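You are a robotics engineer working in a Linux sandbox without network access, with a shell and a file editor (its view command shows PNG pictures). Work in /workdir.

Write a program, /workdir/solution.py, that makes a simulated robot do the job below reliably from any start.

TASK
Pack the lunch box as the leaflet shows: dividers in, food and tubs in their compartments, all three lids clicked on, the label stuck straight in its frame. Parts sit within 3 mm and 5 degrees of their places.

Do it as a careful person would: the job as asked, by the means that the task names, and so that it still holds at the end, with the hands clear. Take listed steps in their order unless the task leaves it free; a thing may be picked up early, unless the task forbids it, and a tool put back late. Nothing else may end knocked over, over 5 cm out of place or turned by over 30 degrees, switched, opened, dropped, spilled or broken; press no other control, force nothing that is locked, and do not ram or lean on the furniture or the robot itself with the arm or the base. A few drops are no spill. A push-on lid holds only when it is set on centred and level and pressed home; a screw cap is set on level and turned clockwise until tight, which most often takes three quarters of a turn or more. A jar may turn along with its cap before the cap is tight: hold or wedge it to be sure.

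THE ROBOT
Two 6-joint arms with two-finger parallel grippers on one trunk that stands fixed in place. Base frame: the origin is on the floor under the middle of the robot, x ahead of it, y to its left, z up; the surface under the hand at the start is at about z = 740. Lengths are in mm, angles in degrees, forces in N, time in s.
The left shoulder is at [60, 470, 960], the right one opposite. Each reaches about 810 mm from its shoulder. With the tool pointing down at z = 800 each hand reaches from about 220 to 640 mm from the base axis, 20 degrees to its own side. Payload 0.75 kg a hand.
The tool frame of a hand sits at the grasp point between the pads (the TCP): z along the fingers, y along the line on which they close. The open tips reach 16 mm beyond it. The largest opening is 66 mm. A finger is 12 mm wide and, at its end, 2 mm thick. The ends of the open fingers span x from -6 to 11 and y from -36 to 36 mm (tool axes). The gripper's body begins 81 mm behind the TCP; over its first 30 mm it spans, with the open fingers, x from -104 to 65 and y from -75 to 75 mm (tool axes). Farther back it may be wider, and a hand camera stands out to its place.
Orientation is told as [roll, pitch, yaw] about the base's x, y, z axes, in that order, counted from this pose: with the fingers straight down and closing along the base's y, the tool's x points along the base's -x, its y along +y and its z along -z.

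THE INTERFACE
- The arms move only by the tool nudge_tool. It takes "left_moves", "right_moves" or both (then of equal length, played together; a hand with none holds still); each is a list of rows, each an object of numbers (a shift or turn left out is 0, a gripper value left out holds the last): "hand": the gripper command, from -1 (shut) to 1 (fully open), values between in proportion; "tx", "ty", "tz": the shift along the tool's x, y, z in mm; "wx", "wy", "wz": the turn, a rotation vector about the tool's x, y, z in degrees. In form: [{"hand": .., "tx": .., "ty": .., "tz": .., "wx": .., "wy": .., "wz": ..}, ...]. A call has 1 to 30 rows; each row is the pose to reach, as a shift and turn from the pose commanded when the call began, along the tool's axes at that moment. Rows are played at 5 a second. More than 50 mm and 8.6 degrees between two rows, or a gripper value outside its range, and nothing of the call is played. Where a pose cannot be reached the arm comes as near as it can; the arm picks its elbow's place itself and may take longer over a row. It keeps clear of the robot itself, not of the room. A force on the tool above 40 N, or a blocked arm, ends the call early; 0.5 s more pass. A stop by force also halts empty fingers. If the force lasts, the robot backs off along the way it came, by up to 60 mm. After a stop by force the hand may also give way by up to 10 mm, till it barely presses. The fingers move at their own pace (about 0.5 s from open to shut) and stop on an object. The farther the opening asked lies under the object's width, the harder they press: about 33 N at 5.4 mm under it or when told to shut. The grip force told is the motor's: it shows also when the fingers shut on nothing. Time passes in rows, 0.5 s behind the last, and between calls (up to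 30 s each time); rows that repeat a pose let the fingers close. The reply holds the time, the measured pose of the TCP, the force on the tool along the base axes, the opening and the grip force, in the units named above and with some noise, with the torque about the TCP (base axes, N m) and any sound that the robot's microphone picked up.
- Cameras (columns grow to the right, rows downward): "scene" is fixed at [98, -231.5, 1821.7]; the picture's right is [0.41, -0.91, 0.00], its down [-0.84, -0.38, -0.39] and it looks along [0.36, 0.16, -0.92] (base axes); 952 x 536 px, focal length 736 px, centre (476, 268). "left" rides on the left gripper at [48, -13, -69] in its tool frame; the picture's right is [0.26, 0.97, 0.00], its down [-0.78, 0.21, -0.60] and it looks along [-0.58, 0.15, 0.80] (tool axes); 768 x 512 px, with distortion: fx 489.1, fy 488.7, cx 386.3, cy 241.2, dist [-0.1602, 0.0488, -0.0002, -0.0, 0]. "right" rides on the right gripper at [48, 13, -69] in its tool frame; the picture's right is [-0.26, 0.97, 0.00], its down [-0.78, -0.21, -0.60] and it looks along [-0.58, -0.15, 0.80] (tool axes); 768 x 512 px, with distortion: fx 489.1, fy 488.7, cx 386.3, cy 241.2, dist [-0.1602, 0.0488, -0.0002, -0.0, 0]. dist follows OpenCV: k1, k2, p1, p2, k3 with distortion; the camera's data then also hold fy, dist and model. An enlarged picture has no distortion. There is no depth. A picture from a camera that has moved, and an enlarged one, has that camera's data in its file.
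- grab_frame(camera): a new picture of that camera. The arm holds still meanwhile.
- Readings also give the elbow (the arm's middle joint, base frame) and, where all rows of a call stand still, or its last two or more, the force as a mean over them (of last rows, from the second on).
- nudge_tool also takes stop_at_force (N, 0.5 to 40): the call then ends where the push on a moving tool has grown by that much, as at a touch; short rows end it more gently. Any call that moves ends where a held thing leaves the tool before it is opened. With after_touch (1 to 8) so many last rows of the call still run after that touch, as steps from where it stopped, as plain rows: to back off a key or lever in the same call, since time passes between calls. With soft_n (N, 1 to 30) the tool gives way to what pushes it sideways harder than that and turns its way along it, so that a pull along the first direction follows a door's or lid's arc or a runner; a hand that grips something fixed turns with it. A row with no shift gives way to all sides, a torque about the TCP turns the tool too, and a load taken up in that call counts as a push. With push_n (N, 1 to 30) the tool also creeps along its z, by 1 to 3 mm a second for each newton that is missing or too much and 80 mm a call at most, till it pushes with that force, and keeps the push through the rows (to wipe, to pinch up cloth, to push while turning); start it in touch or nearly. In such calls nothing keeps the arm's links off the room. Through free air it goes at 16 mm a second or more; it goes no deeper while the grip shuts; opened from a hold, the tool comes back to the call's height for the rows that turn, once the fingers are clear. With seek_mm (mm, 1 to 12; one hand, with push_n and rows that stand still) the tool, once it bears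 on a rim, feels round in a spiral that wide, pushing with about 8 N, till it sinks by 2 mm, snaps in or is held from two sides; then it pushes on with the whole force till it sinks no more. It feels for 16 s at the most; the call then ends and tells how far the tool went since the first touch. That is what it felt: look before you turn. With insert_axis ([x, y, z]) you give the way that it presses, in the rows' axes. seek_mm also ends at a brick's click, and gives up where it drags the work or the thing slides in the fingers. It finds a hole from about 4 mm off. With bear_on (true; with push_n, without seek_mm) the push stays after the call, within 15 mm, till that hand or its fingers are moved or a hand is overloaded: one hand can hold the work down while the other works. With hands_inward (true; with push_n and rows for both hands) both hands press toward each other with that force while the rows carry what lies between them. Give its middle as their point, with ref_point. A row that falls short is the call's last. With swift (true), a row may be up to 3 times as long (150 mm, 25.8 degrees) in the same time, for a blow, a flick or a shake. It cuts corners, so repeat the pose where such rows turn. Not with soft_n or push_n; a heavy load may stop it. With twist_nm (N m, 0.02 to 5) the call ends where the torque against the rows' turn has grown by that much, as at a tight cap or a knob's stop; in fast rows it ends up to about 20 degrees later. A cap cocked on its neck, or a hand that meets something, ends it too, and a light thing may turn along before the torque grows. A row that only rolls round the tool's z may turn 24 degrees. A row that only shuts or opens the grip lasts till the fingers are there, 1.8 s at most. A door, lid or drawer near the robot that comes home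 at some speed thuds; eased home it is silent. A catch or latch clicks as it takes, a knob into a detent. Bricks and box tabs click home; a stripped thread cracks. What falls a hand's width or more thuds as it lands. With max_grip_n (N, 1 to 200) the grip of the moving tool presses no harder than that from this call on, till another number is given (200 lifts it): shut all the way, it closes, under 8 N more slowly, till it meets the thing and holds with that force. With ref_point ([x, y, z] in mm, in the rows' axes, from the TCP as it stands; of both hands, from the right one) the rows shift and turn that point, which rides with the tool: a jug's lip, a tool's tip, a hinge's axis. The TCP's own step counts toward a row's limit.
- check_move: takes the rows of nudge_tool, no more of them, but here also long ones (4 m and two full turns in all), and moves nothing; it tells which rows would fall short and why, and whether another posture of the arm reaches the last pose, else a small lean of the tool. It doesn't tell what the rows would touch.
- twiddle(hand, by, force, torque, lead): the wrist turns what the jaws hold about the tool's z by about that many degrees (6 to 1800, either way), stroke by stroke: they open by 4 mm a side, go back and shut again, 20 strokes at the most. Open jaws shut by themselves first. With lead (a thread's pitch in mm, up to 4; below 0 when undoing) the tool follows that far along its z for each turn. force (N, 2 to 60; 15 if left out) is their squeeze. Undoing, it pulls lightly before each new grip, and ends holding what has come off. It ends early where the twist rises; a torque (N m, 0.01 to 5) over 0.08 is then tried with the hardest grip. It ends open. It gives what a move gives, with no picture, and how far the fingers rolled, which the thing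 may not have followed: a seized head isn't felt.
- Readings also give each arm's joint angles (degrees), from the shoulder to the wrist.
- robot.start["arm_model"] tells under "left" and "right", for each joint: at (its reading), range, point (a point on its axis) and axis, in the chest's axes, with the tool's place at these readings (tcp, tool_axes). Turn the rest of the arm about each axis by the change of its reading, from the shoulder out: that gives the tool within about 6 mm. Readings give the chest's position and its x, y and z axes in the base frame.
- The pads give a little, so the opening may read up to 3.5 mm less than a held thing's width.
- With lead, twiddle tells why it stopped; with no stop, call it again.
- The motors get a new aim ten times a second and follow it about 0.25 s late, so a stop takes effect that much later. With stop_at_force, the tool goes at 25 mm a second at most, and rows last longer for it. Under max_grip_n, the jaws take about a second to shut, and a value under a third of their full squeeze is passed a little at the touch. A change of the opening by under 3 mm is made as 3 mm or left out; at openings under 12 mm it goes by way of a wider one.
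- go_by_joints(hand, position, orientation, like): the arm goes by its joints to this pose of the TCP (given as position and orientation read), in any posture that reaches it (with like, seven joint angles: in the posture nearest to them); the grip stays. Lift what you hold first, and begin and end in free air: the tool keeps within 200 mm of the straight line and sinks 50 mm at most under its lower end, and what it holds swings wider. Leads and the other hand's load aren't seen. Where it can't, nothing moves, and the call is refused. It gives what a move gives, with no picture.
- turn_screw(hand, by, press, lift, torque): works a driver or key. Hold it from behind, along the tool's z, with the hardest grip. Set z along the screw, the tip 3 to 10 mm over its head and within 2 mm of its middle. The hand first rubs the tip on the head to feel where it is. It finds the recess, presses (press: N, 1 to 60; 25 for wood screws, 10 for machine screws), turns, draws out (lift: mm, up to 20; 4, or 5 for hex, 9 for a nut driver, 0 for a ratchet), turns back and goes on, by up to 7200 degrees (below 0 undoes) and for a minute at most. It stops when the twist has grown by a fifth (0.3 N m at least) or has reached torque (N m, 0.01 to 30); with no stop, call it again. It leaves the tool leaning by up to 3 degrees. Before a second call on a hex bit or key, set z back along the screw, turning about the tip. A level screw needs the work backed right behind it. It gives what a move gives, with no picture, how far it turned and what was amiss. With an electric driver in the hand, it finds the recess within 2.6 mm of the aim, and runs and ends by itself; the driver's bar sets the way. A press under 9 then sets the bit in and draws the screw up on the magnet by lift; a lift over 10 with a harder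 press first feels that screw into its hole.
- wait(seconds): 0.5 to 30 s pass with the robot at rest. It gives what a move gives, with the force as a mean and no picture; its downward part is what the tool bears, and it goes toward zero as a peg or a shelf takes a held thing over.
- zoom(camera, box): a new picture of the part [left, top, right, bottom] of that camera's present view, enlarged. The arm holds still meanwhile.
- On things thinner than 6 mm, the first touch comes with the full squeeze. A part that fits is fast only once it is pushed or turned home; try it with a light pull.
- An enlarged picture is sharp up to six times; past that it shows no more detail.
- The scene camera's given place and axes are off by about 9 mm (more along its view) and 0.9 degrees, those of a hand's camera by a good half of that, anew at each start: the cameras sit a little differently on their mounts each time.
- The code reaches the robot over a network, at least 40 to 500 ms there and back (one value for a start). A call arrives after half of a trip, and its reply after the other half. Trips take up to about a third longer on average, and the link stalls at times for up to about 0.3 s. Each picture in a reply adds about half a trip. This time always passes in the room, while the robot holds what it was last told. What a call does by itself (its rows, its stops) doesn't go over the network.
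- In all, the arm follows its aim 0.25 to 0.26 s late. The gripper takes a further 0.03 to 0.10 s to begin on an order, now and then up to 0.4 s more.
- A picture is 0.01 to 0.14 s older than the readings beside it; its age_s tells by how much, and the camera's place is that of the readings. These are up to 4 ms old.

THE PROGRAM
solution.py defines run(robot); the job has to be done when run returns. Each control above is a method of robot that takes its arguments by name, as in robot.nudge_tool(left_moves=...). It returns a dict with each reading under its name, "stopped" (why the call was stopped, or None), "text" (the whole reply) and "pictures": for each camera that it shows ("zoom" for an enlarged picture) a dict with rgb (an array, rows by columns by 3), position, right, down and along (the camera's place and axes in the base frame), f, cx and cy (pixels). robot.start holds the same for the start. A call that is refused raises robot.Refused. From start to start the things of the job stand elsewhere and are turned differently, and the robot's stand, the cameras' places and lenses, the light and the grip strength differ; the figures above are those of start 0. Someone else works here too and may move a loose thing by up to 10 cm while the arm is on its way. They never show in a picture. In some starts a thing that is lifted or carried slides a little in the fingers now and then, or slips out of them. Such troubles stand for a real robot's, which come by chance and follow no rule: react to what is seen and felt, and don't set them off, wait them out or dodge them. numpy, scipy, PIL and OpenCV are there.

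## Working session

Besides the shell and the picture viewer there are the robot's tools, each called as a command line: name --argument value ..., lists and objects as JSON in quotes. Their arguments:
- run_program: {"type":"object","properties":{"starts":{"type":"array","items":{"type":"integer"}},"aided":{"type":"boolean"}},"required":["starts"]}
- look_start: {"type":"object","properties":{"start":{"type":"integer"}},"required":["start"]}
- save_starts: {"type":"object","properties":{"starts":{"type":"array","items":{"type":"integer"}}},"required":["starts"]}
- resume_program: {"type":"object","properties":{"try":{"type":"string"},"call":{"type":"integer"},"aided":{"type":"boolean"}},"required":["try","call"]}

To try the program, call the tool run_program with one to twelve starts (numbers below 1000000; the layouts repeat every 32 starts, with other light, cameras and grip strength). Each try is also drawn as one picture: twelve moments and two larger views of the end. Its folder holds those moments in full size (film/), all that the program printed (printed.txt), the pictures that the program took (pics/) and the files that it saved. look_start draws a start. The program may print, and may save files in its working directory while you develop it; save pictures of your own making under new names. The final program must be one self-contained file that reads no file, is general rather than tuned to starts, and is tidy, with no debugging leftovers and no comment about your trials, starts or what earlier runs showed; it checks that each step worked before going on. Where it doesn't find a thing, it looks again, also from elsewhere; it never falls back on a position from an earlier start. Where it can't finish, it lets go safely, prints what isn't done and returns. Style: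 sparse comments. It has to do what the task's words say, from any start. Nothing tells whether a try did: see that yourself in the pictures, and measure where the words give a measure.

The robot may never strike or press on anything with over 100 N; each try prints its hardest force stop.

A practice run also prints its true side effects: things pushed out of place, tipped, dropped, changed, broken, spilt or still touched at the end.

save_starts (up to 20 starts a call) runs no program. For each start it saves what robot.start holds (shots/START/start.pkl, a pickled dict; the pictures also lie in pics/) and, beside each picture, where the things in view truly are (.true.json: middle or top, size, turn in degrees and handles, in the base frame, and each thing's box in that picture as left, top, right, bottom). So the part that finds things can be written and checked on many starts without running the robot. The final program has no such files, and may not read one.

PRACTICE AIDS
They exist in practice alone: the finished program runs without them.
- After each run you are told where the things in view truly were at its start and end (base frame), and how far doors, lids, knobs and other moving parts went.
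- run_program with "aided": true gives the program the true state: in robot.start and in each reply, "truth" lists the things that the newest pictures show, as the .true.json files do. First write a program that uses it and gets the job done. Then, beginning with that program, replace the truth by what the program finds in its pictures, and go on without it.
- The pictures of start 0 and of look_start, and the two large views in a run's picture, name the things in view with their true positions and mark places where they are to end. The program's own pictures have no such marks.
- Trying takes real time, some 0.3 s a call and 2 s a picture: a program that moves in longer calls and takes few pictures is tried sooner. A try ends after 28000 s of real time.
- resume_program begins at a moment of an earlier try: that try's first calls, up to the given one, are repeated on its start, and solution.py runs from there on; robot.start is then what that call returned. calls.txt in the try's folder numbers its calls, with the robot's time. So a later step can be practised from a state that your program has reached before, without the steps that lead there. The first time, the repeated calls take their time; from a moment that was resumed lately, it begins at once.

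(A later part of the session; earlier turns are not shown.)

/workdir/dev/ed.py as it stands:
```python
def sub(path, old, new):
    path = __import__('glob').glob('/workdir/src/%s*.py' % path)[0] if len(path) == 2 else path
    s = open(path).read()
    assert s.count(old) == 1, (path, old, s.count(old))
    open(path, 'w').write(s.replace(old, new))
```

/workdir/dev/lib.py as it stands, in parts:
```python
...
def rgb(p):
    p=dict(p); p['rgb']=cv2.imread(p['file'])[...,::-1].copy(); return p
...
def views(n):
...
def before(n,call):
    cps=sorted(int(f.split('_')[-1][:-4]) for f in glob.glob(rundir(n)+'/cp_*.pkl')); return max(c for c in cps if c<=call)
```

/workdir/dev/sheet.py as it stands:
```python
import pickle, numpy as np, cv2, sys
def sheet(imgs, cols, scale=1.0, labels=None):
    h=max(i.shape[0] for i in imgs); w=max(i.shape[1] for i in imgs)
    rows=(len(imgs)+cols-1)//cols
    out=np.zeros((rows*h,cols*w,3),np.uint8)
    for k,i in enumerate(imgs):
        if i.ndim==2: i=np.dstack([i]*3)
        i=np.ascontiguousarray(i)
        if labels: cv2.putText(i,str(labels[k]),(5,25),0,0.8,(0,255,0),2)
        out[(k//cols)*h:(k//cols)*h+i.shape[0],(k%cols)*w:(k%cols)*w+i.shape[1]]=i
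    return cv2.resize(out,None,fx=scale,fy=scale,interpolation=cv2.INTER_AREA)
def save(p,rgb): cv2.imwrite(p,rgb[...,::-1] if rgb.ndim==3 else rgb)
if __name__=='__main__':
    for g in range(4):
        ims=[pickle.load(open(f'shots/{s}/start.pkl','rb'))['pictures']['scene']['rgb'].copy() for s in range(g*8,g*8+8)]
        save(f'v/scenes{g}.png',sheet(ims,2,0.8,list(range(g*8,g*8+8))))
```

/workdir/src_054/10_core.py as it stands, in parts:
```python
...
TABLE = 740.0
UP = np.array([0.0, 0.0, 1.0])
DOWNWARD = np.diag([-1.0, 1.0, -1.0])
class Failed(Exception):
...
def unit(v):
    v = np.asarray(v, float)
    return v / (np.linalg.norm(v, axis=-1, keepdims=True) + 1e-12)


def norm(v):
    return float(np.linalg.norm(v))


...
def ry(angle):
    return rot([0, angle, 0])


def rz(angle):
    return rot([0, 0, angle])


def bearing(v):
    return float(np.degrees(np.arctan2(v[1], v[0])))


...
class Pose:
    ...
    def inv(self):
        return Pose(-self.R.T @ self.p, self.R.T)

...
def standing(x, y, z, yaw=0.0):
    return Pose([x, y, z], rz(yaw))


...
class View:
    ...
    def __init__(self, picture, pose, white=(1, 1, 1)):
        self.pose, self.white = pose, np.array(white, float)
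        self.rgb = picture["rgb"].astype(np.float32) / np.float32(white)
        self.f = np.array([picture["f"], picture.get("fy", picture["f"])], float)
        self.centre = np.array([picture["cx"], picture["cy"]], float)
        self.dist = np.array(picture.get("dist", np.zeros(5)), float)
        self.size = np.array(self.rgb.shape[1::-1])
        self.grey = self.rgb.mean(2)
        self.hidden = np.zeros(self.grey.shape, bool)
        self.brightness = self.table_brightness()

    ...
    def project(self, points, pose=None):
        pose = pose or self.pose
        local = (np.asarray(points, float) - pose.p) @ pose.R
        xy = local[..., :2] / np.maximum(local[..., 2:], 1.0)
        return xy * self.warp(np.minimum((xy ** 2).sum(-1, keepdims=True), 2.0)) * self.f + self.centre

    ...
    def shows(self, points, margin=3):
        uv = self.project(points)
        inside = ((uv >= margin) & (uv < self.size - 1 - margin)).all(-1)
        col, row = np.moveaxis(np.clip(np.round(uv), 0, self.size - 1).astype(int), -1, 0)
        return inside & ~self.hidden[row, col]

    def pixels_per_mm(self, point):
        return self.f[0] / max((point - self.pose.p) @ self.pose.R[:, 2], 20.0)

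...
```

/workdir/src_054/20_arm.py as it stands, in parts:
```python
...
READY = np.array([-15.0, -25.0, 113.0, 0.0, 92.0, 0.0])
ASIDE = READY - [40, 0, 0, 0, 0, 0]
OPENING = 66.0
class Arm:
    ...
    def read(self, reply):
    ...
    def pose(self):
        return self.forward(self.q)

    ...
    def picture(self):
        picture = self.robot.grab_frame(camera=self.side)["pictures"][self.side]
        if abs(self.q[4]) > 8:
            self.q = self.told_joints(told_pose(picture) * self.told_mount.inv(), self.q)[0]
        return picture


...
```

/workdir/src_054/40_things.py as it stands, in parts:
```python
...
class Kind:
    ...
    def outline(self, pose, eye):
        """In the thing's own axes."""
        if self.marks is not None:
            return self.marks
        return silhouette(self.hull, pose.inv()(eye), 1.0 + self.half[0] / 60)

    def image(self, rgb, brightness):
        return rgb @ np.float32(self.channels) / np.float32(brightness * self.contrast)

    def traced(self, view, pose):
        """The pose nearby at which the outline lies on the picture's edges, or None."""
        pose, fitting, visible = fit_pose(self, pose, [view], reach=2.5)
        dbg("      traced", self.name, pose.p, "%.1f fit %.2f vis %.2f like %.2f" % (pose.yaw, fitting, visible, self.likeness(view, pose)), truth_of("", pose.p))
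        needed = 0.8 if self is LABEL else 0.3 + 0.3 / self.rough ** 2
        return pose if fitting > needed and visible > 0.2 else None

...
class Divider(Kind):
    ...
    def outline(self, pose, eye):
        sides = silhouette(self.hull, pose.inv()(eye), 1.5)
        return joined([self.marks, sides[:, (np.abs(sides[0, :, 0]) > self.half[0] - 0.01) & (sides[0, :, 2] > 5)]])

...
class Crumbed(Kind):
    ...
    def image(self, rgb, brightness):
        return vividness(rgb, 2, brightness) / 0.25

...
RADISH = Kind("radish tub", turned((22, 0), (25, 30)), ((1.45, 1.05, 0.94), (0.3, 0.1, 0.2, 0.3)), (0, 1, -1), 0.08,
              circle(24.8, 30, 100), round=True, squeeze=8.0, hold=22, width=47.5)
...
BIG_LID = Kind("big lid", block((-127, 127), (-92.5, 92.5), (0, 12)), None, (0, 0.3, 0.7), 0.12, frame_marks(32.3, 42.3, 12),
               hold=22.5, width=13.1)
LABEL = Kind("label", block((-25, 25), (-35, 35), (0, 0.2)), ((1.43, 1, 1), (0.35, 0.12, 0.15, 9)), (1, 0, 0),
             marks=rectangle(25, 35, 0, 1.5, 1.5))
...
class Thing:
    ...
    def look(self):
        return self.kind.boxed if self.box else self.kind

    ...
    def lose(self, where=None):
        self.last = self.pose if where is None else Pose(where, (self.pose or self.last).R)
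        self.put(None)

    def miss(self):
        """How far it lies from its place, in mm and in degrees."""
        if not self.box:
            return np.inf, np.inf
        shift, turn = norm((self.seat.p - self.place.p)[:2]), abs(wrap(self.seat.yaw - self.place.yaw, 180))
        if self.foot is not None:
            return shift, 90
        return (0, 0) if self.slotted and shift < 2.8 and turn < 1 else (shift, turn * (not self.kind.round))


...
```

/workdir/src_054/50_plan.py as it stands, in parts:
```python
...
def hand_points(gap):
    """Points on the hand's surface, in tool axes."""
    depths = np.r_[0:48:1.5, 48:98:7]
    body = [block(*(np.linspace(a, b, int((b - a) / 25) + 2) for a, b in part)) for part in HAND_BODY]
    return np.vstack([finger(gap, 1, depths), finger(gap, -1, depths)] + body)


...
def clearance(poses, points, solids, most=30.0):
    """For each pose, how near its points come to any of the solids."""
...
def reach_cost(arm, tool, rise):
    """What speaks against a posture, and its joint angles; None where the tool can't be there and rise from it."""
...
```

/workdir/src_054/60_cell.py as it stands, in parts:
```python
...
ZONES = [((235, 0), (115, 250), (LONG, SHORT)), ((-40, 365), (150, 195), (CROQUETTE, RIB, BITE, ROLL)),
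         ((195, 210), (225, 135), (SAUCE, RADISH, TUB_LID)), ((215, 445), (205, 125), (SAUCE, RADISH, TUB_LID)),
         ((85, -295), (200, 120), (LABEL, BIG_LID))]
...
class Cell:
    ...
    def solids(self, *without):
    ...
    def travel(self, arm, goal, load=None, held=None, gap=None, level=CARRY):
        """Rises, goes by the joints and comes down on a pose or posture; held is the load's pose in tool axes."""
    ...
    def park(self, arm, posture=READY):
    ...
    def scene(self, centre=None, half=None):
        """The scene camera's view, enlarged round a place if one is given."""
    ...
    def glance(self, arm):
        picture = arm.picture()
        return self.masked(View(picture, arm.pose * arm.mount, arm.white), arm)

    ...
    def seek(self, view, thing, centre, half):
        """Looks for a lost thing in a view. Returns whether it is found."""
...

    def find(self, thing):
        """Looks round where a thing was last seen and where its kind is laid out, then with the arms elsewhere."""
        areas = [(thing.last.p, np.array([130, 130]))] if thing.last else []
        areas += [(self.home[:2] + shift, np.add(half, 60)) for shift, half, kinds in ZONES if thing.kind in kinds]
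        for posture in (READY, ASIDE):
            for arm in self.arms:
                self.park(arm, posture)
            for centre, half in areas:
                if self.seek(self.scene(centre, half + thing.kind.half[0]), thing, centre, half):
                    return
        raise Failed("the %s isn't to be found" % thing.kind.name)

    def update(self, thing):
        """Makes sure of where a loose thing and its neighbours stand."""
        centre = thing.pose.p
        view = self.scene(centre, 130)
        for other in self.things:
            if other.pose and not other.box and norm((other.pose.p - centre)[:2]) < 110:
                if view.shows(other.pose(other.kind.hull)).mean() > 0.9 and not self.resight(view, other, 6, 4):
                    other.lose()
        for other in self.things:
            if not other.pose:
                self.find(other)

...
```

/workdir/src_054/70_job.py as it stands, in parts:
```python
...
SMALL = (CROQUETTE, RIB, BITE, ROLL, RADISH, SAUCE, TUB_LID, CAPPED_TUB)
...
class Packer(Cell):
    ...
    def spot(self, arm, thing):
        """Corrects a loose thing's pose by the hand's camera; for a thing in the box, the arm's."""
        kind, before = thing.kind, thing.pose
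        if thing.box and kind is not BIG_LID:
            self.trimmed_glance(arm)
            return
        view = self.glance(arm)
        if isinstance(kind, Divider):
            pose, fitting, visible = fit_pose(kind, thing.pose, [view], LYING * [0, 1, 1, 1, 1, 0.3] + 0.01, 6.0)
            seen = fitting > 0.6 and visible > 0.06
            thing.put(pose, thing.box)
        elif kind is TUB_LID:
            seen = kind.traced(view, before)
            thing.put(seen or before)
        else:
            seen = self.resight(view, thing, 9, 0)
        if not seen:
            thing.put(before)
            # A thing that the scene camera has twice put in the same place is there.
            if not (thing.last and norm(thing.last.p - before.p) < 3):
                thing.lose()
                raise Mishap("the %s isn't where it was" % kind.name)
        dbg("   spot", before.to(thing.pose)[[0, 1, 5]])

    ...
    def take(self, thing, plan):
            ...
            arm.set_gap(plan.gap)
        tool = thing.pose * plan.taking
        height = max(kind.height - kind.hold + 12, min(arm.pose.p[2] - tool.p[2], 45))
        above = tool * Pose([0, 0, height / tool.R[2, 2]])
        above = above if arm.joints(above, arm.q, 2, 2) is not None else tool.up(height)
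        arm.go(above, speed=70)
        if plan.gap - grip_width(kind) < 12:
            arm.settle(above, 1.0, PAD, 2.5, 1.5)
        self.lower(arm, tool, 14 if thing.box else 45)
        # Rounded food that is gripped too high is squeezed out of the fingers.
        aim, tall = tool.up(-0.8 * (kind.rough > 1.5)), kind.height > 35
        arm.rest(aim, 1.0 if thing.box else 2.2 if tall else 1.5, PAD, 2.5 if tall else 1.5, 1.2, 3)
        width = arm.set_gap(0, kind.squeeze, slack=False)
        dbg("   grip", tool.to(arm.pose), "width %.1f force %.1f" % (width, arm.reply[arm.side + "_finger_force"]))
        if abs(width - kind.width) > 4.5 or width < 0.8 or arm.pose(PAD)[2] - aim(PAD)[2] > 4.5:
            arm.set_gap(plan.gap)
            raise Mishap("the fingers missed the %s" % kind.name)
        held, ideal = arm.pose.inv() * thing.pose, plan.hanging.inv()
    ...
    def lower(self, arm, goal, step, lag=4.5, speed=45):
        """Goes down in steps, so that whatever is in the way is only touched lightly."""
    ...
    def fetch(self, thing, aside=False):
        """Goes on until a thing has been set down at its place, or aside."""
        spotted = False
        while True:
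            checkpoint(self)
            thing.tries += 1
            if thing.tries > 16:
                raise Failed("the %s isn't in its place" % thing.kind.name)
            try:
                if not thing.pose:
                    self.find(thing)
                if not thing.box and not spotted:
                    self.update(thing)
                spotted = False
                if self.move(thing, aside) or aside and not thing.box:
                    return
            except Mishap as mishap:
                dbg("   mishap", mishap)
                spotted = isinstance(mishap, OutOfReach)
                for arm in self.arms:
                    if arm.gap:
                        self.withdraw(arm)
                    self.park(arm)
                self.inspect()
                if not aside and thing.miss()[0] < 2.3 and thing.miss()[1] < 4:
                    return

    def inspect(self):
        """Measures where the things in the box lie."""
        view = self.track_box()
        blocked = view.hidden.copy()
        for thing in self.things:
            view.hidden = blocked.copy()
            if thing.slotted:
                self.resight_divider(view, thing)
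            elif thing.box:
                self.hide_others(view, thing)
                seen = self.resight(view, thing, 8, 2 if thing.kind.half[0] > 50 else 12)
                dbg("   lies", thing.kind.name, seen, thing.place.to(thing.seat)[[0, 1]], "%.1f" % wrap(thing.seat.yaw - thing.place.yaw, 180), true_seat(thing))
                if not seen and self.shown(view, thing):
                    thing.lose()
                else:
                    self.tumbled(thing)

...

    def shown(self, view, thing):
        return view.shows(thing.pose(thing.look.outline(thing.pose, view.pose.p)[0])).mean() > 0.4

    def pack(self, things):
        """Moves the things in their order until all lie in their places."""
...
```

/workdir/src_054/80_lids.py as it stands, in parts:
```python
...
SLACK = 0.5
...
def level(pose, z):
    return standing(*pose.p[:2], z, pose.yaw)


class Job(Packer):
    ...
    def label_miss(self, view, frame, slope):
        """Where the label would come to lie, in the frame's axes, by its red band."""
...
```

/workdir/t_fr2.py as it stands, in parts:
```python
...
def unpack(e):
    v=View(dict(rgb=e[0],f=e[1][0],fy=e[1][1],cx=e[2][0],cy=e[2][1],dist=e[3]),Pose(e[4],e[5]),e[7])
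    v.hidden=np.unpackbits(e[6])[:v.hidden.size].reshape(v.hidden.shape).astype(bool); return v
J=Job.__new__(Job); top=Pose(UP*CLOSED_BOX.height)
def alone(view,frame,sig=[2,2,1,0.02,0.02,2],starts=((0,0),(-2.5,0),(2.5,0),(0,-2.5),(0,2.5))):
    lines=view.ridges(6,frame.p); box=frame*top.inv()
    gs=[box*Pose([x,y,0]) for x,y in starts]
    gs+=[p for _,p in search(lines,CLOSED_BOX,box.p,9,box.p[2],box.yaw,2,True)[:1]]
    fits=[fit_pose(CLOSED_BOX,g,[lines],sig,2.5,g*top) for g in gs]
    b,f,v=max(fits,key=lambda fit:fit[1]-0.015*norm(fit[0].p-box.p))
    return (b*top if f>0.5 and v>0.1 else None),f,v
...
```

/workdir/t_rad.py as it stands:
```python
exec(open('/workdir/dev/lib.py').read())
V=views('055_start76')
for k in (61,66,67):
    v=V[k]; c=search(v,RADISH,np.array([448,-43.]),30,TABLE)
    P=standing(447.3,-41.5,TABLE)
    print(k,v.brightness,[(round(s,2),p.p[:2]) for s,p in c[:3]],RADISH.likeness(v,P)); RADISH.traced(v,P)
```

```bash
cd /workdir && python3 - <<'E'
import cv2,numpy as np,glob
f=glob.glob('/workdir/runs/055_start76/pics/066_*.png')[0]; im=cv2.imread(f)[...,::-1]
print(im[160:176:3,170:190:3].reshape(-1,3).T); print(np.bincount(im[400:470,150:260,0].ravel())[240:])
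E
cat > /tmp/e.py <<'E'
exec(open('dev/ed.py').read())
sub('10','''        self.rgb = picture["rgb"].astype(np.float32) / np.float32(white)
''','''        rgb = picture["rgb"].astype(np.float32) / np.float32(white)
        # A clipped channel is no darker than the others.
        self.rgb = rgb + np.clip((picture["rgb"] - np.float32(244)) / 8, 0, 1) * (rgb.max(2, keepdims=True) - rgb)
''')
sub('40','''        needed = 0.8 if self is LABEL else 0.3 + 0.3 / self.rough ** 2
''','''        needed = 0.8 if self is LABEL or self is BIG_LID and pose.p[2] < TABLE + 10 else 0.3 + 0.3 / self.rough ** 2
''')
sub('40','''    def miss(self):
''','''    def shown(self, view):
        """The share of its outline that a view shows."""
        return view.shows(self.pose(self.look.outline(self.pose, view.pose.p)[0])).mean()

    def miss(self):
''')
sub('70','''    def shown(self, view, thing):
        return view.shows(thing.pose(thing.look.outline(thing.pose, view.pose.p)[0])).mean() > 0.4

''','')
sub('70','''if not seen and self.shown(view, thing):''','''if not seen and thing.shown(view) > 0.4:''')
sub('60','''if view.shows(other.pose(other.kind.hull)).mean() > 0.9 and not''','''if other.shown(view) > 0.9 and not''')
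sub('60','''    def find(self, thing):
        """Looks round where a thing was last seen and where its kind is laid out, then with the arms elsewhere."""
        areas = [(thing.last.p, np.array([130, 130]))] if thing.last else []
        areas += [(self.home[:2] + shift, np.add(half, 60)) for shift, half, kinds in ZONES if thing.kind in kinds]
        for posture in (READY, ASIDE):
            for arm in self.arms:
                self.park(arm, posture)
            for centre, half in areas:
                if self.seek(self.scene(centre, half + thing.kind.half[0]), thing, centre, half):
                    return
        raise Failed("the %s isn't to be found" % thing.kind.name)
''','''    def overlook(self, centre):
        """A hand camera's view of a place from well above, or None."""
        target, points = np.r_[centre[:2], TABLE], hand_points(OPENING)
        for pitch, arm in itertools.product((15, 0, -15), sorted(self.arms, key=lambda arm: norm(arm.shoulder - target))):
            R = rz(bearing(target - arm.shoulder)) @ ry(pitch) @ DOWNWARD
            tool = Pose(target - R @ arm.mount(340 * unit([0, -0.2, 1])), R)
            if reach_cost(arm, tool, 0) and clearance([tool], points, self.solids() + self.leaflet)[0] > 25:
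                try:
                    self.travel(arm, tool, gap=OPENING)
                    return self.glance(arm)
                except Mishap:
                    return None
                finally:
                    self.park(arm)
        return None

    def lookouts(self, thing):
        """Views of where a thing was last seen and of where its kind is laid out, each with its rectangle of the table."""
        areas = [(thing.last.p[:2], np.array([130, 130]))] if thing.last else []
        areas += [(self.home[:2] + shift, np.add(half, 60)) for shift, half, kinds in ZONES if thing.kind in kinds]
        for posture in (ASIDE, READY):
            for arm in self.arms:
                self.park(arm, posture)
            for centre, half in areas:
                yield self.scene(centre, half + thing.kind.half[0]), centre, half
        for centre, half in areas:
            for corner in itertools.product((-0.45, 0.45), repeat=2):
                yield self.overlook(centre + half * corner), centre + half * corner, 0.7 * half

    def find(self, thing):
        found = any(view and self.seek(view, thing, centre, half) for view, centre, half in self.lookouts(thing))
        for arm in self.arms:
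            self.park(arm)
        if not found:
            raise Failed("the %s isn't to be found" % thing.kind.name)
''')
sub('70','''            # A thing that the scene camera has twice put in the same place is there.
            if not (thing.last and norm(thing.last.p - before.p) < 3):
''','''            # A small thing that the scene camera has twice put in the same place is there.
            if kind is BIG_LID or not (thing.last and norm(thing.last.p - before.p) < 3):
''')
sub('70','''        self.lower(arm, tool, 14 if thing.box else 45)
''','''        self.lower(arm, tool, 14 if thing.box else 45, 4.5 if kind in SMALL or thing.box else 7.5)
''')
sub('70','''                self.inspect()
                if not aside and thing.miss()[0] < 2.3 and thing.miss()[1] < 4:
''','''                if thing.pose and not thing.box and thing.tries % 3 == 0:
                    thing.lose()
                self.inspect()
                if not aside and thing.miss()[0] < 2.3 and thing.miss()[1] < 4:
''')
E
python3 /tmp/e.py; python3 t_rad.py; cat > t_fr3.py <<'E'
__name__='x'
exec(open('t_fr2.py').read())
for sz in (0.02,0.5,1.0):
  E=[]
  for n,p,R,vs,final,last in data:
    vs=[unpack(e) for e in vs]; b=f0=alone(vs[0],Pose(p,R)*top,[2,2,1,.02,.02,2])[0]
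    if not f0: print(n,'no overview'); continue
    for v in vs[1:]:
        r=alone(v,level(b,f0.p[2]),[2,2,sz,.02,.02,2]); b=r[0] or b
    mb=J.label_miss(vs[-1],b,0).p[:2]-[0,SLACK]-final[:2]
    E.append(mb)
    if norm(mb)>0.8 or r[1]<0.65: print(n,mb,r[1:],(f0.inv()*b).p,f0.p[2])
  E=np.array(E); print(sz,E.mean(0),E.std(0),np.median(np.abs(E-np.median(E,0)),0))
E
python3 t_fr3.py
```

```text
61 205.892333984375 [(np.float64(0.24), array([446.5, -41.5])), (np.float64(0.06), array([440.5, -47.5]))] 0.7719772499793855
      traced radish tub [447.24 -41.25 740.  ] -0.0 fit 0.74 vis 1.00 like 0.77 
66 207.8738250732422 [(np.float64(0.32), array([446.5, -41.5]))] 0.7734017857555099
      traced radish tub [447.   -41.59 740.  ] -0.0 fit 1.00 vis 1.00 like 0.77 
67 200.1484832763672 [(np.float64(0.2), array([448., -40.])), (np.float64(0.04), array([440.5, -47.5]))] 0.7896556588425848
      traced radish tub [447.87 -40.59 740.  ] -0.0 fit 0.63 vis 1.00 like 0.79 
043_start12 no overview
043_start9 [-2.77  0.47] (0.6428571428571429, 0.30434782608695654) [3.33 0.71 0.  ] 792.7359907069476
051_start21 [1.26 0.  ] (0.8, 0.39855072463768115) [-0.33  0.05 -0.01] 793.6619365615413
055_start71 [-0.11 -0.99] (0.7357142857142858, 0.5072463768115942) [-0.4  -0.35 -0.  ] 794.324735312829
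055_start80 [1.44 0.51] (0.7211538461538461, 0.37681159420289856) [ 0.2   0.44 -0.  ] 793.575502679567
0.02 [-0.07 -0.06] [0.57 0.35] [0.16 0.21]
043_start12 no overview
051_start21 [1.4  0.01] (0.7946428571428571, 0.4057971014492754) [-0.27  0.28 -0.29] 793.6619365615413
051_start27 [-0.37 -0.82] (0.7789473684210526, 0.3442028985507246) [ 0.1   2.21 -2.07] 793.6647542539886
055_start71 [-0.18 -1.08] (0.7714285714285715, 0.5072463768115942) [-0.54  0.65 -0.75] 794.324735312829
055_start80 [1.47 0.51] (0.7211538461538461, 0.37681159420289856) [ 0.2   0.45 -0.02] 793.575502679567
0.5 [-0.03 -0.11] [0.39 0.36] [0.11 0.18]
043_start12 no overview
051_start21 [1.41 0.01] (0.7946428571428571, 0.4057971014492754) [-0.26  0.29 -0.3 ] 793.6619365615413
051_start27 [-0.39 -0.81] (0.7789473684210526, 0.3442028985507246) [ 0.11  2.25 -2.11] 793.6647542539886
055_start71 [-0.19 -1.07] (0.7622377622377622, 0.5181159420289855) [-0.55  0.7  -0.8 ] 794.324735312829
055_start80 [1.47 0.51] (0.7211538461538461, 0.37681159420289856) [ 0.2   0.45 -0.02] 793.575502679567
1.0 [-0.01 -0.11] [0.4  0.36] [0.11 0.18]Traceback (most recent call last):
  File "<stdin>", line 2, in <module>
IndexError: list index out of range
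```

```bash
cd /workdir && cat > t_rad2.py <<'E'
exec(open('/workdir/dev/lib.py').read())
ims=[]
for n,k,P in (('055_start76',61,standing(447.3,-41.5,TABLE)),('055_start76',66,standing(447.3,-41.5,TABLE)),('055_start80',None,standing(356,-21,TABLE))):
    V=views(n); k=k or [c for c in V if V[c].name.startswith('zoom')][4]; v=V[k]; u=v.project(P.p+20*UP).astype(int); r=int(45*v.pixels_per_mm(P.p))
    g=RADISH.image(v.rgb,v.brightness)
    for im in (np.clip(v.rgb*0.85,0,255),np.dstack([np.clip(80+g*30,0,255)]*3)):
        ims.append(cv2.resize(np.uint8(im[u[1]-r:u[1]+r,u[0]-r:u[0]+r]),(300,300),interpolation=cv2.INTER_CUBIC))
    print(v.rgb[u[1]-2,u[0]-r:u[0]-r//3].round().T)
save('v/a.png',sheet(ims,6,1.0))
E
python3 t_rad2.py
```

```text
[[198. 199. 200. 200. 200. 197. 200. 200. 197. 197. 200. 201. 193. 189. 189. 184. 181. 181. 176. 174. 181. 221. 216. 231. 256. 256. 256. 256. 253. 255. 249.]
 [200. 202. 201. 203. 203. 200. 202. 203. 199. 199. 202. 204. 196. 193. 189. 186. 181. 178. 173. 169. 171. 210. 205. 231. 256. 256. 256. 256. 253. 255. 252.]
 [201. 202. 203. 205. 203. 199. 202. 202. 199. 197. 201. 202. 195. 192. 190. 184. 177. 177. 170. 158. 139. 151. 123. 163. 218. 235. 248. 252. 249. 247. 240.]]
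[[200. 200. 200. 198. 198. 199. 196. 197. 198. 196. 198. 197. 197. 196. 196. 194. 192. 187. 188. 187. 182. 182. 179. 175. 172. 172. 172. 174. 203. 230. 218. 239. 256. 256. 256. 256. 256. 256. 255.
  256. 256. 255. 256.]
 [203. 203. 203. 199. 200. 202. 199. 198. 200. 197. 200. 198. 198. 197. 196. 197. 194. 189. 188. 186. 182. 183. 179. 174. 170. 169. 170. 168. 194. 224. 208. 239. 256. 256. 256. 256. 256. 256. 255.
  256. 256. 255. 256.]
 [202. 204. 204. 200. 201. 203. 199. 199. 197. 195. 200. 197. 195. 194. 195. 195. 193. 187. 187. 184. 180. 179. 176. 170. 166. 166. 163. 143. 129. 125. 103. 165. 209. 227. 232. 240. 248. 254. 251.
  250. 247. 243. 249.]]
[[148. 151. 154. 153. 158. 161. 163. 162. 165. 165. 168. 171. 169. 168. 169. 169. 167. 165. 162. 161. 160. 160. 152. 239. 181. 196. 237. 228. 240. 246. 248. 251.]
 [145. 149. 152. 151. 155. 160. 161. 161. 164. 165. 167. 170. 167. 166. 167. 169. 166. 165. 162. 161. 160. 159. 145. 239. 159. 178. 234. 229. 240. 246. 248. 251.]
 [146. 148. 151. 149. 154. 159. 160. 159. 163. 164. 165. 168. 166. 164. 166. 166. 163. 162. 160. 159. 157. 149. 105. 156.  52.  93. 178. 187. 206. 219. 227. 231.]]
```

```bash
cd /workdir && wc -l src/* && cat dev/build.sh && cat src/80_lids.py
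```

```text
   302 src/10_core.py
   268 src/20_arm.py
   231 src/30_calib.py
   343 src/40_things.py
   192 src/50_plan.py
   350 src/60_cell.py
   491 src/70_job.py
   346 src/80_lids.py
  2523 total
#!/bin/bash
# build.sh final | build.sh [-r RUN CALL] [extra dev files]
cd /workdir
if [ "$1" = final ]; then cat src/*.py | grep -v -E '^\s*(dbg|checkpoint)\(' > solution.py
else
  cat src/*.py > solution.py
  if [ "$1" = -r ]; then
    python3 -c "
import glob,base64,zlib
f=glob.glob('runs/$2*/cp_$3.pkl')[0]
print('\n_CALL=$3\n_STATE=%r'%base64.b64encode(zlib.compress(open(f,'rb').read())).decode())" >> solution.py || exit 1
    shift 3
  fi
  cat "$@" dev/wrap.py >> solution.py
fi
python3 -m py_compile solution.py


# ---------------------------------------------------------------- lids and label

TIP = np.array([2.5, 0.0, 16.2])
# The label bends at its thirds; it is pinched this deep at its near end.
FOLD, DEPTH = 70 / 3, 10.5
# How far it draws back as it is let go.
SLACK = 0.5


def pinch(turn, flip):
    """The tool's pose about the label's near fold."""
    R = rz(90 + turn) @ np.array([[0.0, 0, 1], [1, 0, 0], [0, 1, 0]]) @ rz(flip)
    return Pose([0, DEPTH - FOLD, 0], R) * Pose(-TIP)


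def peeling(label, grip, slope):
    """The opening, and the tool's poses: before the label, round its end, bending that up, gripping it, and lifted."""
    tangent, fold = np.tan(np.radians(slope)), label * Pose([0, FOLD - 35, 0], rx(-slope))
    depth = 8.5 + 4.5 * tangent
    gap = depth * tangent + 10.5
    around = fold * Pose(rx(slope) @ [0, -FOLD, 0] + [0, FOLD + depth - DEPTH, gap / 2 - 4.5]) * grip
    rise = 4.5 * np.hypot(1, tangent) + FOLD * np.sin(max(0, np.radians(slope) - np.arcsin(min(1, gap / 2 / FOLD))))
    return gap, around * Pose([0, 0, -22]), around, around.up(rise), fold * grip, (fold * grip).up(22)


def laying(frame, grip, steep, slope):
    """The tool's pose at which the label's far edge lies on its line and its far third has this slope.

    Below zero that third lies flat and the middle one comes down too.
    """
    far, middle = max(slope, 0), max((steep + 1.9 * slope) / 2.9, 2)
    return frame * Pose([0, 35, 0] + (rx(-far) + rx(-middle)) @ [0, -FOLD, 0], rx(-steep)) * grip


def level(pose, z):
    return standing(*pose.p[:2], z, pose.yaw)


class Job(Packer):
    def fingertips(self, point):
        """The arm and the tool's pose that best put the shut fingers on a point from above."""
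        options = []
        for arm, pitch in itertools.product(self.arms, (0, 10, 20, 30)):
            tool = Pose(point, rz(bearing(point - arm.shoulder)) @ ry(-pitch) @ DOWNWARD) * Pose(-TIP)
            found = reach_cost(arm, tool, 40)
            if found:
                options.append((found[0] + pitch / 4, len(options), arm, tool))
        if not options:
            raise Failed("no hand reaches the place to press")
        return min(options)[2:]

    def poise(self, point):
        arm, tool = self.fingertips(point)
        for _ in range(3):
            try:
                self.travel(arm, tool.up(22), gap=0, level=CARRY + 15)
                arm.go(tool.up(7), speed=40)
                arm.settle(tool.up(7), 1.0, TIP, 1.5, 1.5)
                return arm, tool
            except Mishap as mishap:
                dbg("   mishap", mishap)
                self.park(arm)
        raise Failed("the %s hand doesn't get to where it has to press" % arm.side)

    def snaps(self):
        return sum(arm.snaps for arm in self.arms)

    def press(self, point, most):
        """Presses harder and harder on a point until something snaps."""
        arm, tool = self.poise(point)
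        q, snaps = arm.joints(tool, arm.q, 0.5, 0.0), arm.snaps
        for force in range(0, most + 1, 5):
            start, end = arm.command, arm.pressing(q, TIP, force)
            done = arm.send([start + (end - start) * part for part in (0.4, 0.8, 1.0)])
            dbg("      press", force, tool.to(arm.pose), arm.force)
            if arm.snaps > snaps or not done:
                break
        arm.send([arm.pressing(q, TIP, 0)] * done + [q])
        arm.go(tool.up(20), speed=50)
        self.park(arm)

    def clicked_on(self, lid):
        """Sets a lid on and presses it. Returns whether it was heard to snap."""
        snaps = self.snaps()
        self.fetch(lid)
        view = self.track_box() if lid.kind is TUB_LID else self.scene(lid.pose.p, 140)
        seen = self.resight(view, lid, 10, 4)
        dbg("   lid lies", seen, lid.place.to(lid.seat), true_seat(lid))
        if lid.miss()[0] < (5 if lid.kind is TUB_LID else 20):
            self.press(lid.pose(UP * lid.kind.height), 15 if self.snaps() > snaps else 50)
        return self.snaps() > snaps

    def cap(self, tub, contents):
        """Clicks a round lid on a tub; from then on the two are one thing."""
        lid = self.of_kind(TUB_LID)[0]
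        for _ in range(5):
            lid.place = tub.seat.up(25.5)
            if self.clicked_on(lid):
                self.things.remove(lid)
                tub.kind, tub.seat = CAPPED_TUB, level(lid.seat, FLOOR)
                tub.limit, tub.placings = 1.6, 0
                self.inspect()
                return self.pack(contents)
            self.fetch(lid, aside=True)
            self.inspect()
            self.pack(contents)
        raise Failed("the lid doesn't click on the %s" % tub.kind.name)

    def make_room(self, contents):
        """Draws the box by its far wall off the robot's platform, if the big lid would meet that."""
        for _ in range(3):
            lack = 13 - PLATFORM.distance(self.box.pose(BIG_LID.hull)).min()
            if lack < 0:
                return
            side = max(np.r_[np.eye(3)[:2], -np.eye(3)[:2]], key=lambda way: self.box.pose.R[0] @ way)
            arm, tool = self.poise(self.box.pose(side * (BOX - 17) + [0, 20 * side[0], BOX[2] - 8]))
            outward = self.box.pose.R @ side
            arm.go(tool, tool.shifted(outward * (lack + 19)), speed=15, free=False)
            dbg("   drawn", lack, tool.to(arm.pose), arm.force)
            arm.go(arm.pose.shifted(-6 * outward), speed=15)
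            self.park(arm)
            self.inspect()
            self.pack(contents)

    def close(self):
        """Clicks the big lid on; from then on the box is known by the lid's frame."""
        lid = self.of_kind(BIG_LID)[0]
        for _ in range(5):
            if self.clicked_on(lid):
                yaw = self.box.pose.yaw
                self.things = self.of_kind(LABEL)
                self.box.kind = CLOSED_BOX
                self.box.put(standing(*lid.pose.p[:2], TABLE, yaw + wrap(lid.pose.yaw - yaw, 180)))
                return
            lid.put(lid.pose.up(TABLE + BOX[2] - 2.5 - lid.pose.p[2]), self.box)
        raise Failed("the big lid doesn't click on")

    def frame(self):
        return self.box.pose.up(CLOSED_BOX.height)

    def label_plan(self, label):
        """The arm, its grip, and how steep the label's end is as it is taken and as it is laid."""
        solids = self.solids(label) + [Solid(standing(0, 0, 0), 2000, 2000, TABLE)]

        def cost(arm, tools, gap):
            joints = [arm.joints(tool, None, 10, 6) for tool in tools]
            span = min(norm(tool([0, 0, -arm.hand]) - arm.shoulder) for tool in tools)
            if any(q is None for q in joints) or span < 220 or np.ptp(joints, axis=0).max() > 70:
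                return np.inf
            points = hand_points(round(gap))
            room = clearance(tools, points[points[:, 2] < -25], solids).min()
            bend = min(abs(q[4]) for q in joints)
            if room < 6 or bend < 11:
                return np.inf
            return max(0, 18 - room) ** 2 / 12 + max(0, 22 - bend) ** 2 / 15 + max(0, 235 - span) / 5 + (joints[0][5] / 150) ** 4

        options = []
        for arm, turn, flip in itertools.product(self.arms, (0, -12, 12, -24, 24), (180, 0)):
            grip = pinch(turn, flip)
            takes = [(cost(arm, poses, gap) + ((slope - 25) / 14) ** 2, slope) for slope in range(15, 56, 5)
                     for gap, *poses in [peeling(label.pose, grip, slope)]]
            lays = [(cost(arm, [laying(self.frame(), grip, steep, slope) for slope in (steep, -90)], 8)
                     + ((steep - 55 - flip / 30) / 14) ** 2, steep) for steep in range(55, 86, 5)]
            options.append((min(takes)[0] + min(lays)[0] + (turn / 12) ** 2, len(options), arm, grip, min(takes)[1], min(lays)[1]))
        dbg("label plan", min(options)[:2], min(options)[4:])
        if min(options)[0] == np.inf:
            raise Failed("the label can't be brought to its frame")
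        return min(options)[2:]

    def peel(self, label, arm, grip, slope):
        gap, before = peeling(label.pose, grip, slope)[:2]
        self.travel(arm, before, gap=gap, level=CARRY + 30)
        pose, fitting, visible = fit_pose(LABEL, label.pose, [self.glance(arm)], [4, 4, 3, 0.5, 0.5, 2], 9.0)
        dbg("   label", label.pose.to(pose), "fit %.2f vis %.2f" % (fitting, visible), truth_of("label"))
        if fitting < 0.6 or visible < 0.25:
            raise Mishap("the label isn't where it was")
        _, before, around, bending, gripping, lifted = peeling(pose, grip, slope)
        arm.go(before, around * Pose([0, 0, -7]), speed=30)
        arm.settle(around * Pose([0, 0, -7]), 1.5, TIP, 1.5, 1.5)
        arm.go(around, bending, gripping, speed=25, free=False)
        dbg("   pinch", gripping.to(arm.pose), arm.width, self.glance(arm) and truth_of("label"))
        arm.set_gap(0, slack=False)
        dbg("   pinched", gripping.to(arm.pose), arm.width, self.glance(arm) and truth_of("label"))
        arm.go(lifted, speed=20, free=False)

    def frame_seen(self, views, frame, reach=0):
        """The frame's pose by its thin lines in these views, or None."""
        lines, top = [view.ridges(6, frame.p) for view in views], Pose(UP * CLOSED_BOX.height)
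        box = frame * top.inv()
        if reach:
            box = (search(lines[0], CLOSED_BOX, box.p, reach, box.p[2], box.yaw, 3, True) + [(0, box)])[0][1]
        # One edge of a line is easily taken for the other, so the fit starts from either side too.
        fits = [fit_pose(CLOSED_BOX, guess, lines, [2, 2, 1, 0.02, 0.02, 2], 2.5, guess * top)
                for guess in (box * Pose([x, 0, 0]) for x in (0, -2.5, 2.5))]
        box, fitting, visible = max(fits, key=lambda fit: fit[1] - 0.015 * norm(fit[0].p - box.p))
        dbg("      frame", (frame.inv() * box * top).p, "%.1f fit %.2f vis %.2f" % ((frame.inv() * box).yaw, fitting, visible))
        return box * top if fitting > 0.5 and visible > 0.2 else None

    def label_miss(self, view, frame, slope):
        """Where the label would come to lie, in the frame's axes, by its red band."""
        edge = Pose([0, BAND.half[1], 0])
        tilted = Pose(R=rx(-slope)) * edge.inv()
        band = frame * Pose([0, 35, 0]) * tilted
        for _, pose in search(view, BAND, band.p, 18, band.p[2], band.yaw, 12)[:2]:
            line = frame * level(frame.inv() * pose * edge, 0)
            band, fitting, visible = fit_pose(BAND, line * tilted, [view], [4, 4, 0.4, 5 if slope else 1, 1, 5], 4.0, line)
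            miss = level(frame.inv() * band * edge, 0) * Pose([0, -35, 0])
            dbg("      band", miss.p, "%.1f tilt %.0f fit %.2f vis %.2f" % (miss.yaw, band.tilt, fitting, visible), truth_of("label"), truth_of("cream"))
            if fitting > 0.6 and visible > 0.4:
                return miss
        raise Mishap("the label isn't seen over its frame")

    def steer(self, arm, grip, steep, overview, frame, creep):
        """Steers the label while only its far edge touches. Returns the frame to aim at and the true grip."""
        aim, slope = frame, steep - 40
        arm.go(laying(aim, grip, steep, steep), speed=25)
        for step in range(8):
            tool = laying(aim, grip, steep, slope)
            arm.go(tool, speed=25)
            arm.settle(tool, 0.7 if step else 2.0, TIP, 1.2, 0.8)
            view = self.glance(arm)
            frame = self.frame_seen([overview, view], frame) or frame
            miss = self.label_miss(view, frame, slope).shifted([0, creep, 0])
            # What the label is off along its length comes of how deep it is gripped.
            aim = level(arm.pose * tool.inv() * aim, frame.p[2]) * miss.inv()
            deeper = np.array([0, (frame.inv() * aim).p[1], 0])
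            aim, grip = aim * Pose(-deeper), grip.shifted(deeper)
            if slope < 18 and norm(miss.p) < 1.1 and abs(miss.yaw) < 1.7:
                break
            slope = 14
        return aim, grip

    def lay(self, label, arm, grip, steep):
        """Lowers the label into its frame and lets go if it lies right; else peels it off again."""
        creep = 0.0
        for landing in range(4):
            self.travel(arm, laying(self.frame(), grip, steep, steep).up(12), label,
                        (Pose([0, FOLD - 35, 0]) * grip).inv(), level=CARRY + 30 * (landing == 0))
            # From lower down the frame's sides are out of sight, so this view stays in use.
            overview = self.glance(arm)
            frame = self.frame_seen([overview], self.frame(), 12)
            if not frame:
                raise Mishap("the frame isn't where it was")
            aim, grip = self.steer(arm, grip, steep, overview, frame, creep)
            tools = [laying(aim, grip, steep, slope) for slope in (steep, 14, 6, 0, -12, -90)]
            arm.go(*tools[2:], speed=15, free=False)
            view = self.glance(arm)
            miss = self.label_miss(view, self.frame_seen([overview, view], frame) or frame, 0).shifted([0, -SLACK, 0])
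            if max(norm(miss.p) / 3, abs(miss.yaw) / 5) < 0.62 + 0.1 * landing:
                break
            creep += 0.7 * miss.p[1]
            arm.go(*tools[-2::-1], speed=15, free=False)
        else:
            raise Mishap("the label doesn't come to lie straight")
        arm.set_gap(8, slack=False)
        away = tools[-1].shifted(aim.R @ [0, -9, 0]) * Pose([0, 0, -12])
        arm.go(away, away.up(25), speed=20)
        label.put(self.frame(), self.box)

    def rub_down(self):
        spots = [self.frame()([x, y, 0]) for y in (FOLD, 0, -FOLD) for x in (-12, 12)]
        arm, first = self.poise(spots[0])
        commands = []
        for spot in spots:
            tool = first.shifted(spot - spots[0])
            above, q = (arm.joints(tool.up(height), arm.q, 0.5, 0.0) for height in (8, 0))
            commands += [above] * 2 + [arm.pressing(q, TIP, force) for force in (0, 6, 10, 10, 10, 0)] + [above]
        arm.send(commands)
        arm.go(tool.up(25), speed=50)
        self.park(arm)

    def stick(self):
        label, peeled = self.of_kind(LABEL)[0], False
        for _ in range(4):
            checkpoint(self)
            try:
                self.track_box()
                peeled = peeled and not self.resight(self.scene(label.pose.p, 90), label, 8, 4)
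                if not peeled:
                    self.update(label)
                    arm, grip, slope, steep = self.label_plan(label)
                    self.peel(label, arm, grip, slope)
                    peeled = True
                self.lay(label, arm, grip, steep)
                break
            except Mishap as mishap:
                dbg("   mishap", mishap)
                self.park(self.right)
                self.park(self.left)
        else:
            raise Failed("the label isn't on the lid")
        self.rub_down()
        view = self.track_box()
        miss = self.label_miss(view, self.frame_seen([view], self.frame()) or self.frame(), 0)
        if norm(miss.p) > 3 or abs(miss.yaw) > 5:
            raise Failed("the label doesn't lie straight in its frame")

    def undone(self):
        return [thing.kind.name for thing in self.things
                if thing.kind in (TUB_LID, BIG_LID, LABEL) or thing.miss()[0] > 3 or thing.miss()[1] > 5]

    def let_go(self):
        """Sets down whatever a hand still holds and takes the hands away."""
        for arm in self.arms:
            try:
                if arm.gap == 0 and arm.width > 0.8:
                    arm.go(arm.pose.up(TABLE + 8 - arm.pose(TIP)[2]), speed=25, free=False, stop_at_force=8)
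                    arm.set_gap(min(OPENING, arm.width + 12))
                self.park(arm)
            except (Failed, self.robot.Refused):
                continue

    def run(self):
        contents = [thing for thing in self.things if thing.kind not in (TUB_LID, BIG_LID, LABEL)]
        self.calibrate()
        self.survey()
        for arm in self.arms:
            self.park(arm)
        self.pack(contents)
        for tub in self.of_kind(RADISH, SAUCE):
            self.cap(tub, contents)
        self.make_room(contents)
        self.close()
        self.stick()


def leaflet():
    """The things in the order of packing. X runs along the box to the right, Y to the back."""
    return [Thing(LONG), Thing(SHORT, -40, yaw=90), Thing(SHORT, 40, yaw=90),
            Thing(CROQUETTE, -80, 43), Thing(RIB, 0, 43),
            Thing(BITE, 61, 61.5), Thing(BITE, 100, 61.5), Thing(BITE, 80.5, 25),
            Thing(ROLL, -80, -63), Thing(ROLL, -80, -23),
            Thing(RADISH, 0, -43), Thing(SAUCE, 80, -43), Thing(TUB_LID), Thing(TUB_LID),
            Thing(BIG_LID, z=BOX[2] - SKIRT), Thing(LABEL)]


def run(robot):
    job = Job(robot, leaflet())
    try:
        job.run()
        print("The lunch box is packed, closed and labelled.")
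    except Exception as reason:
        print("Not finished: %s. Still to do: %s." % (reason, ", ".join(job.undone())))
        job.let_go()
```

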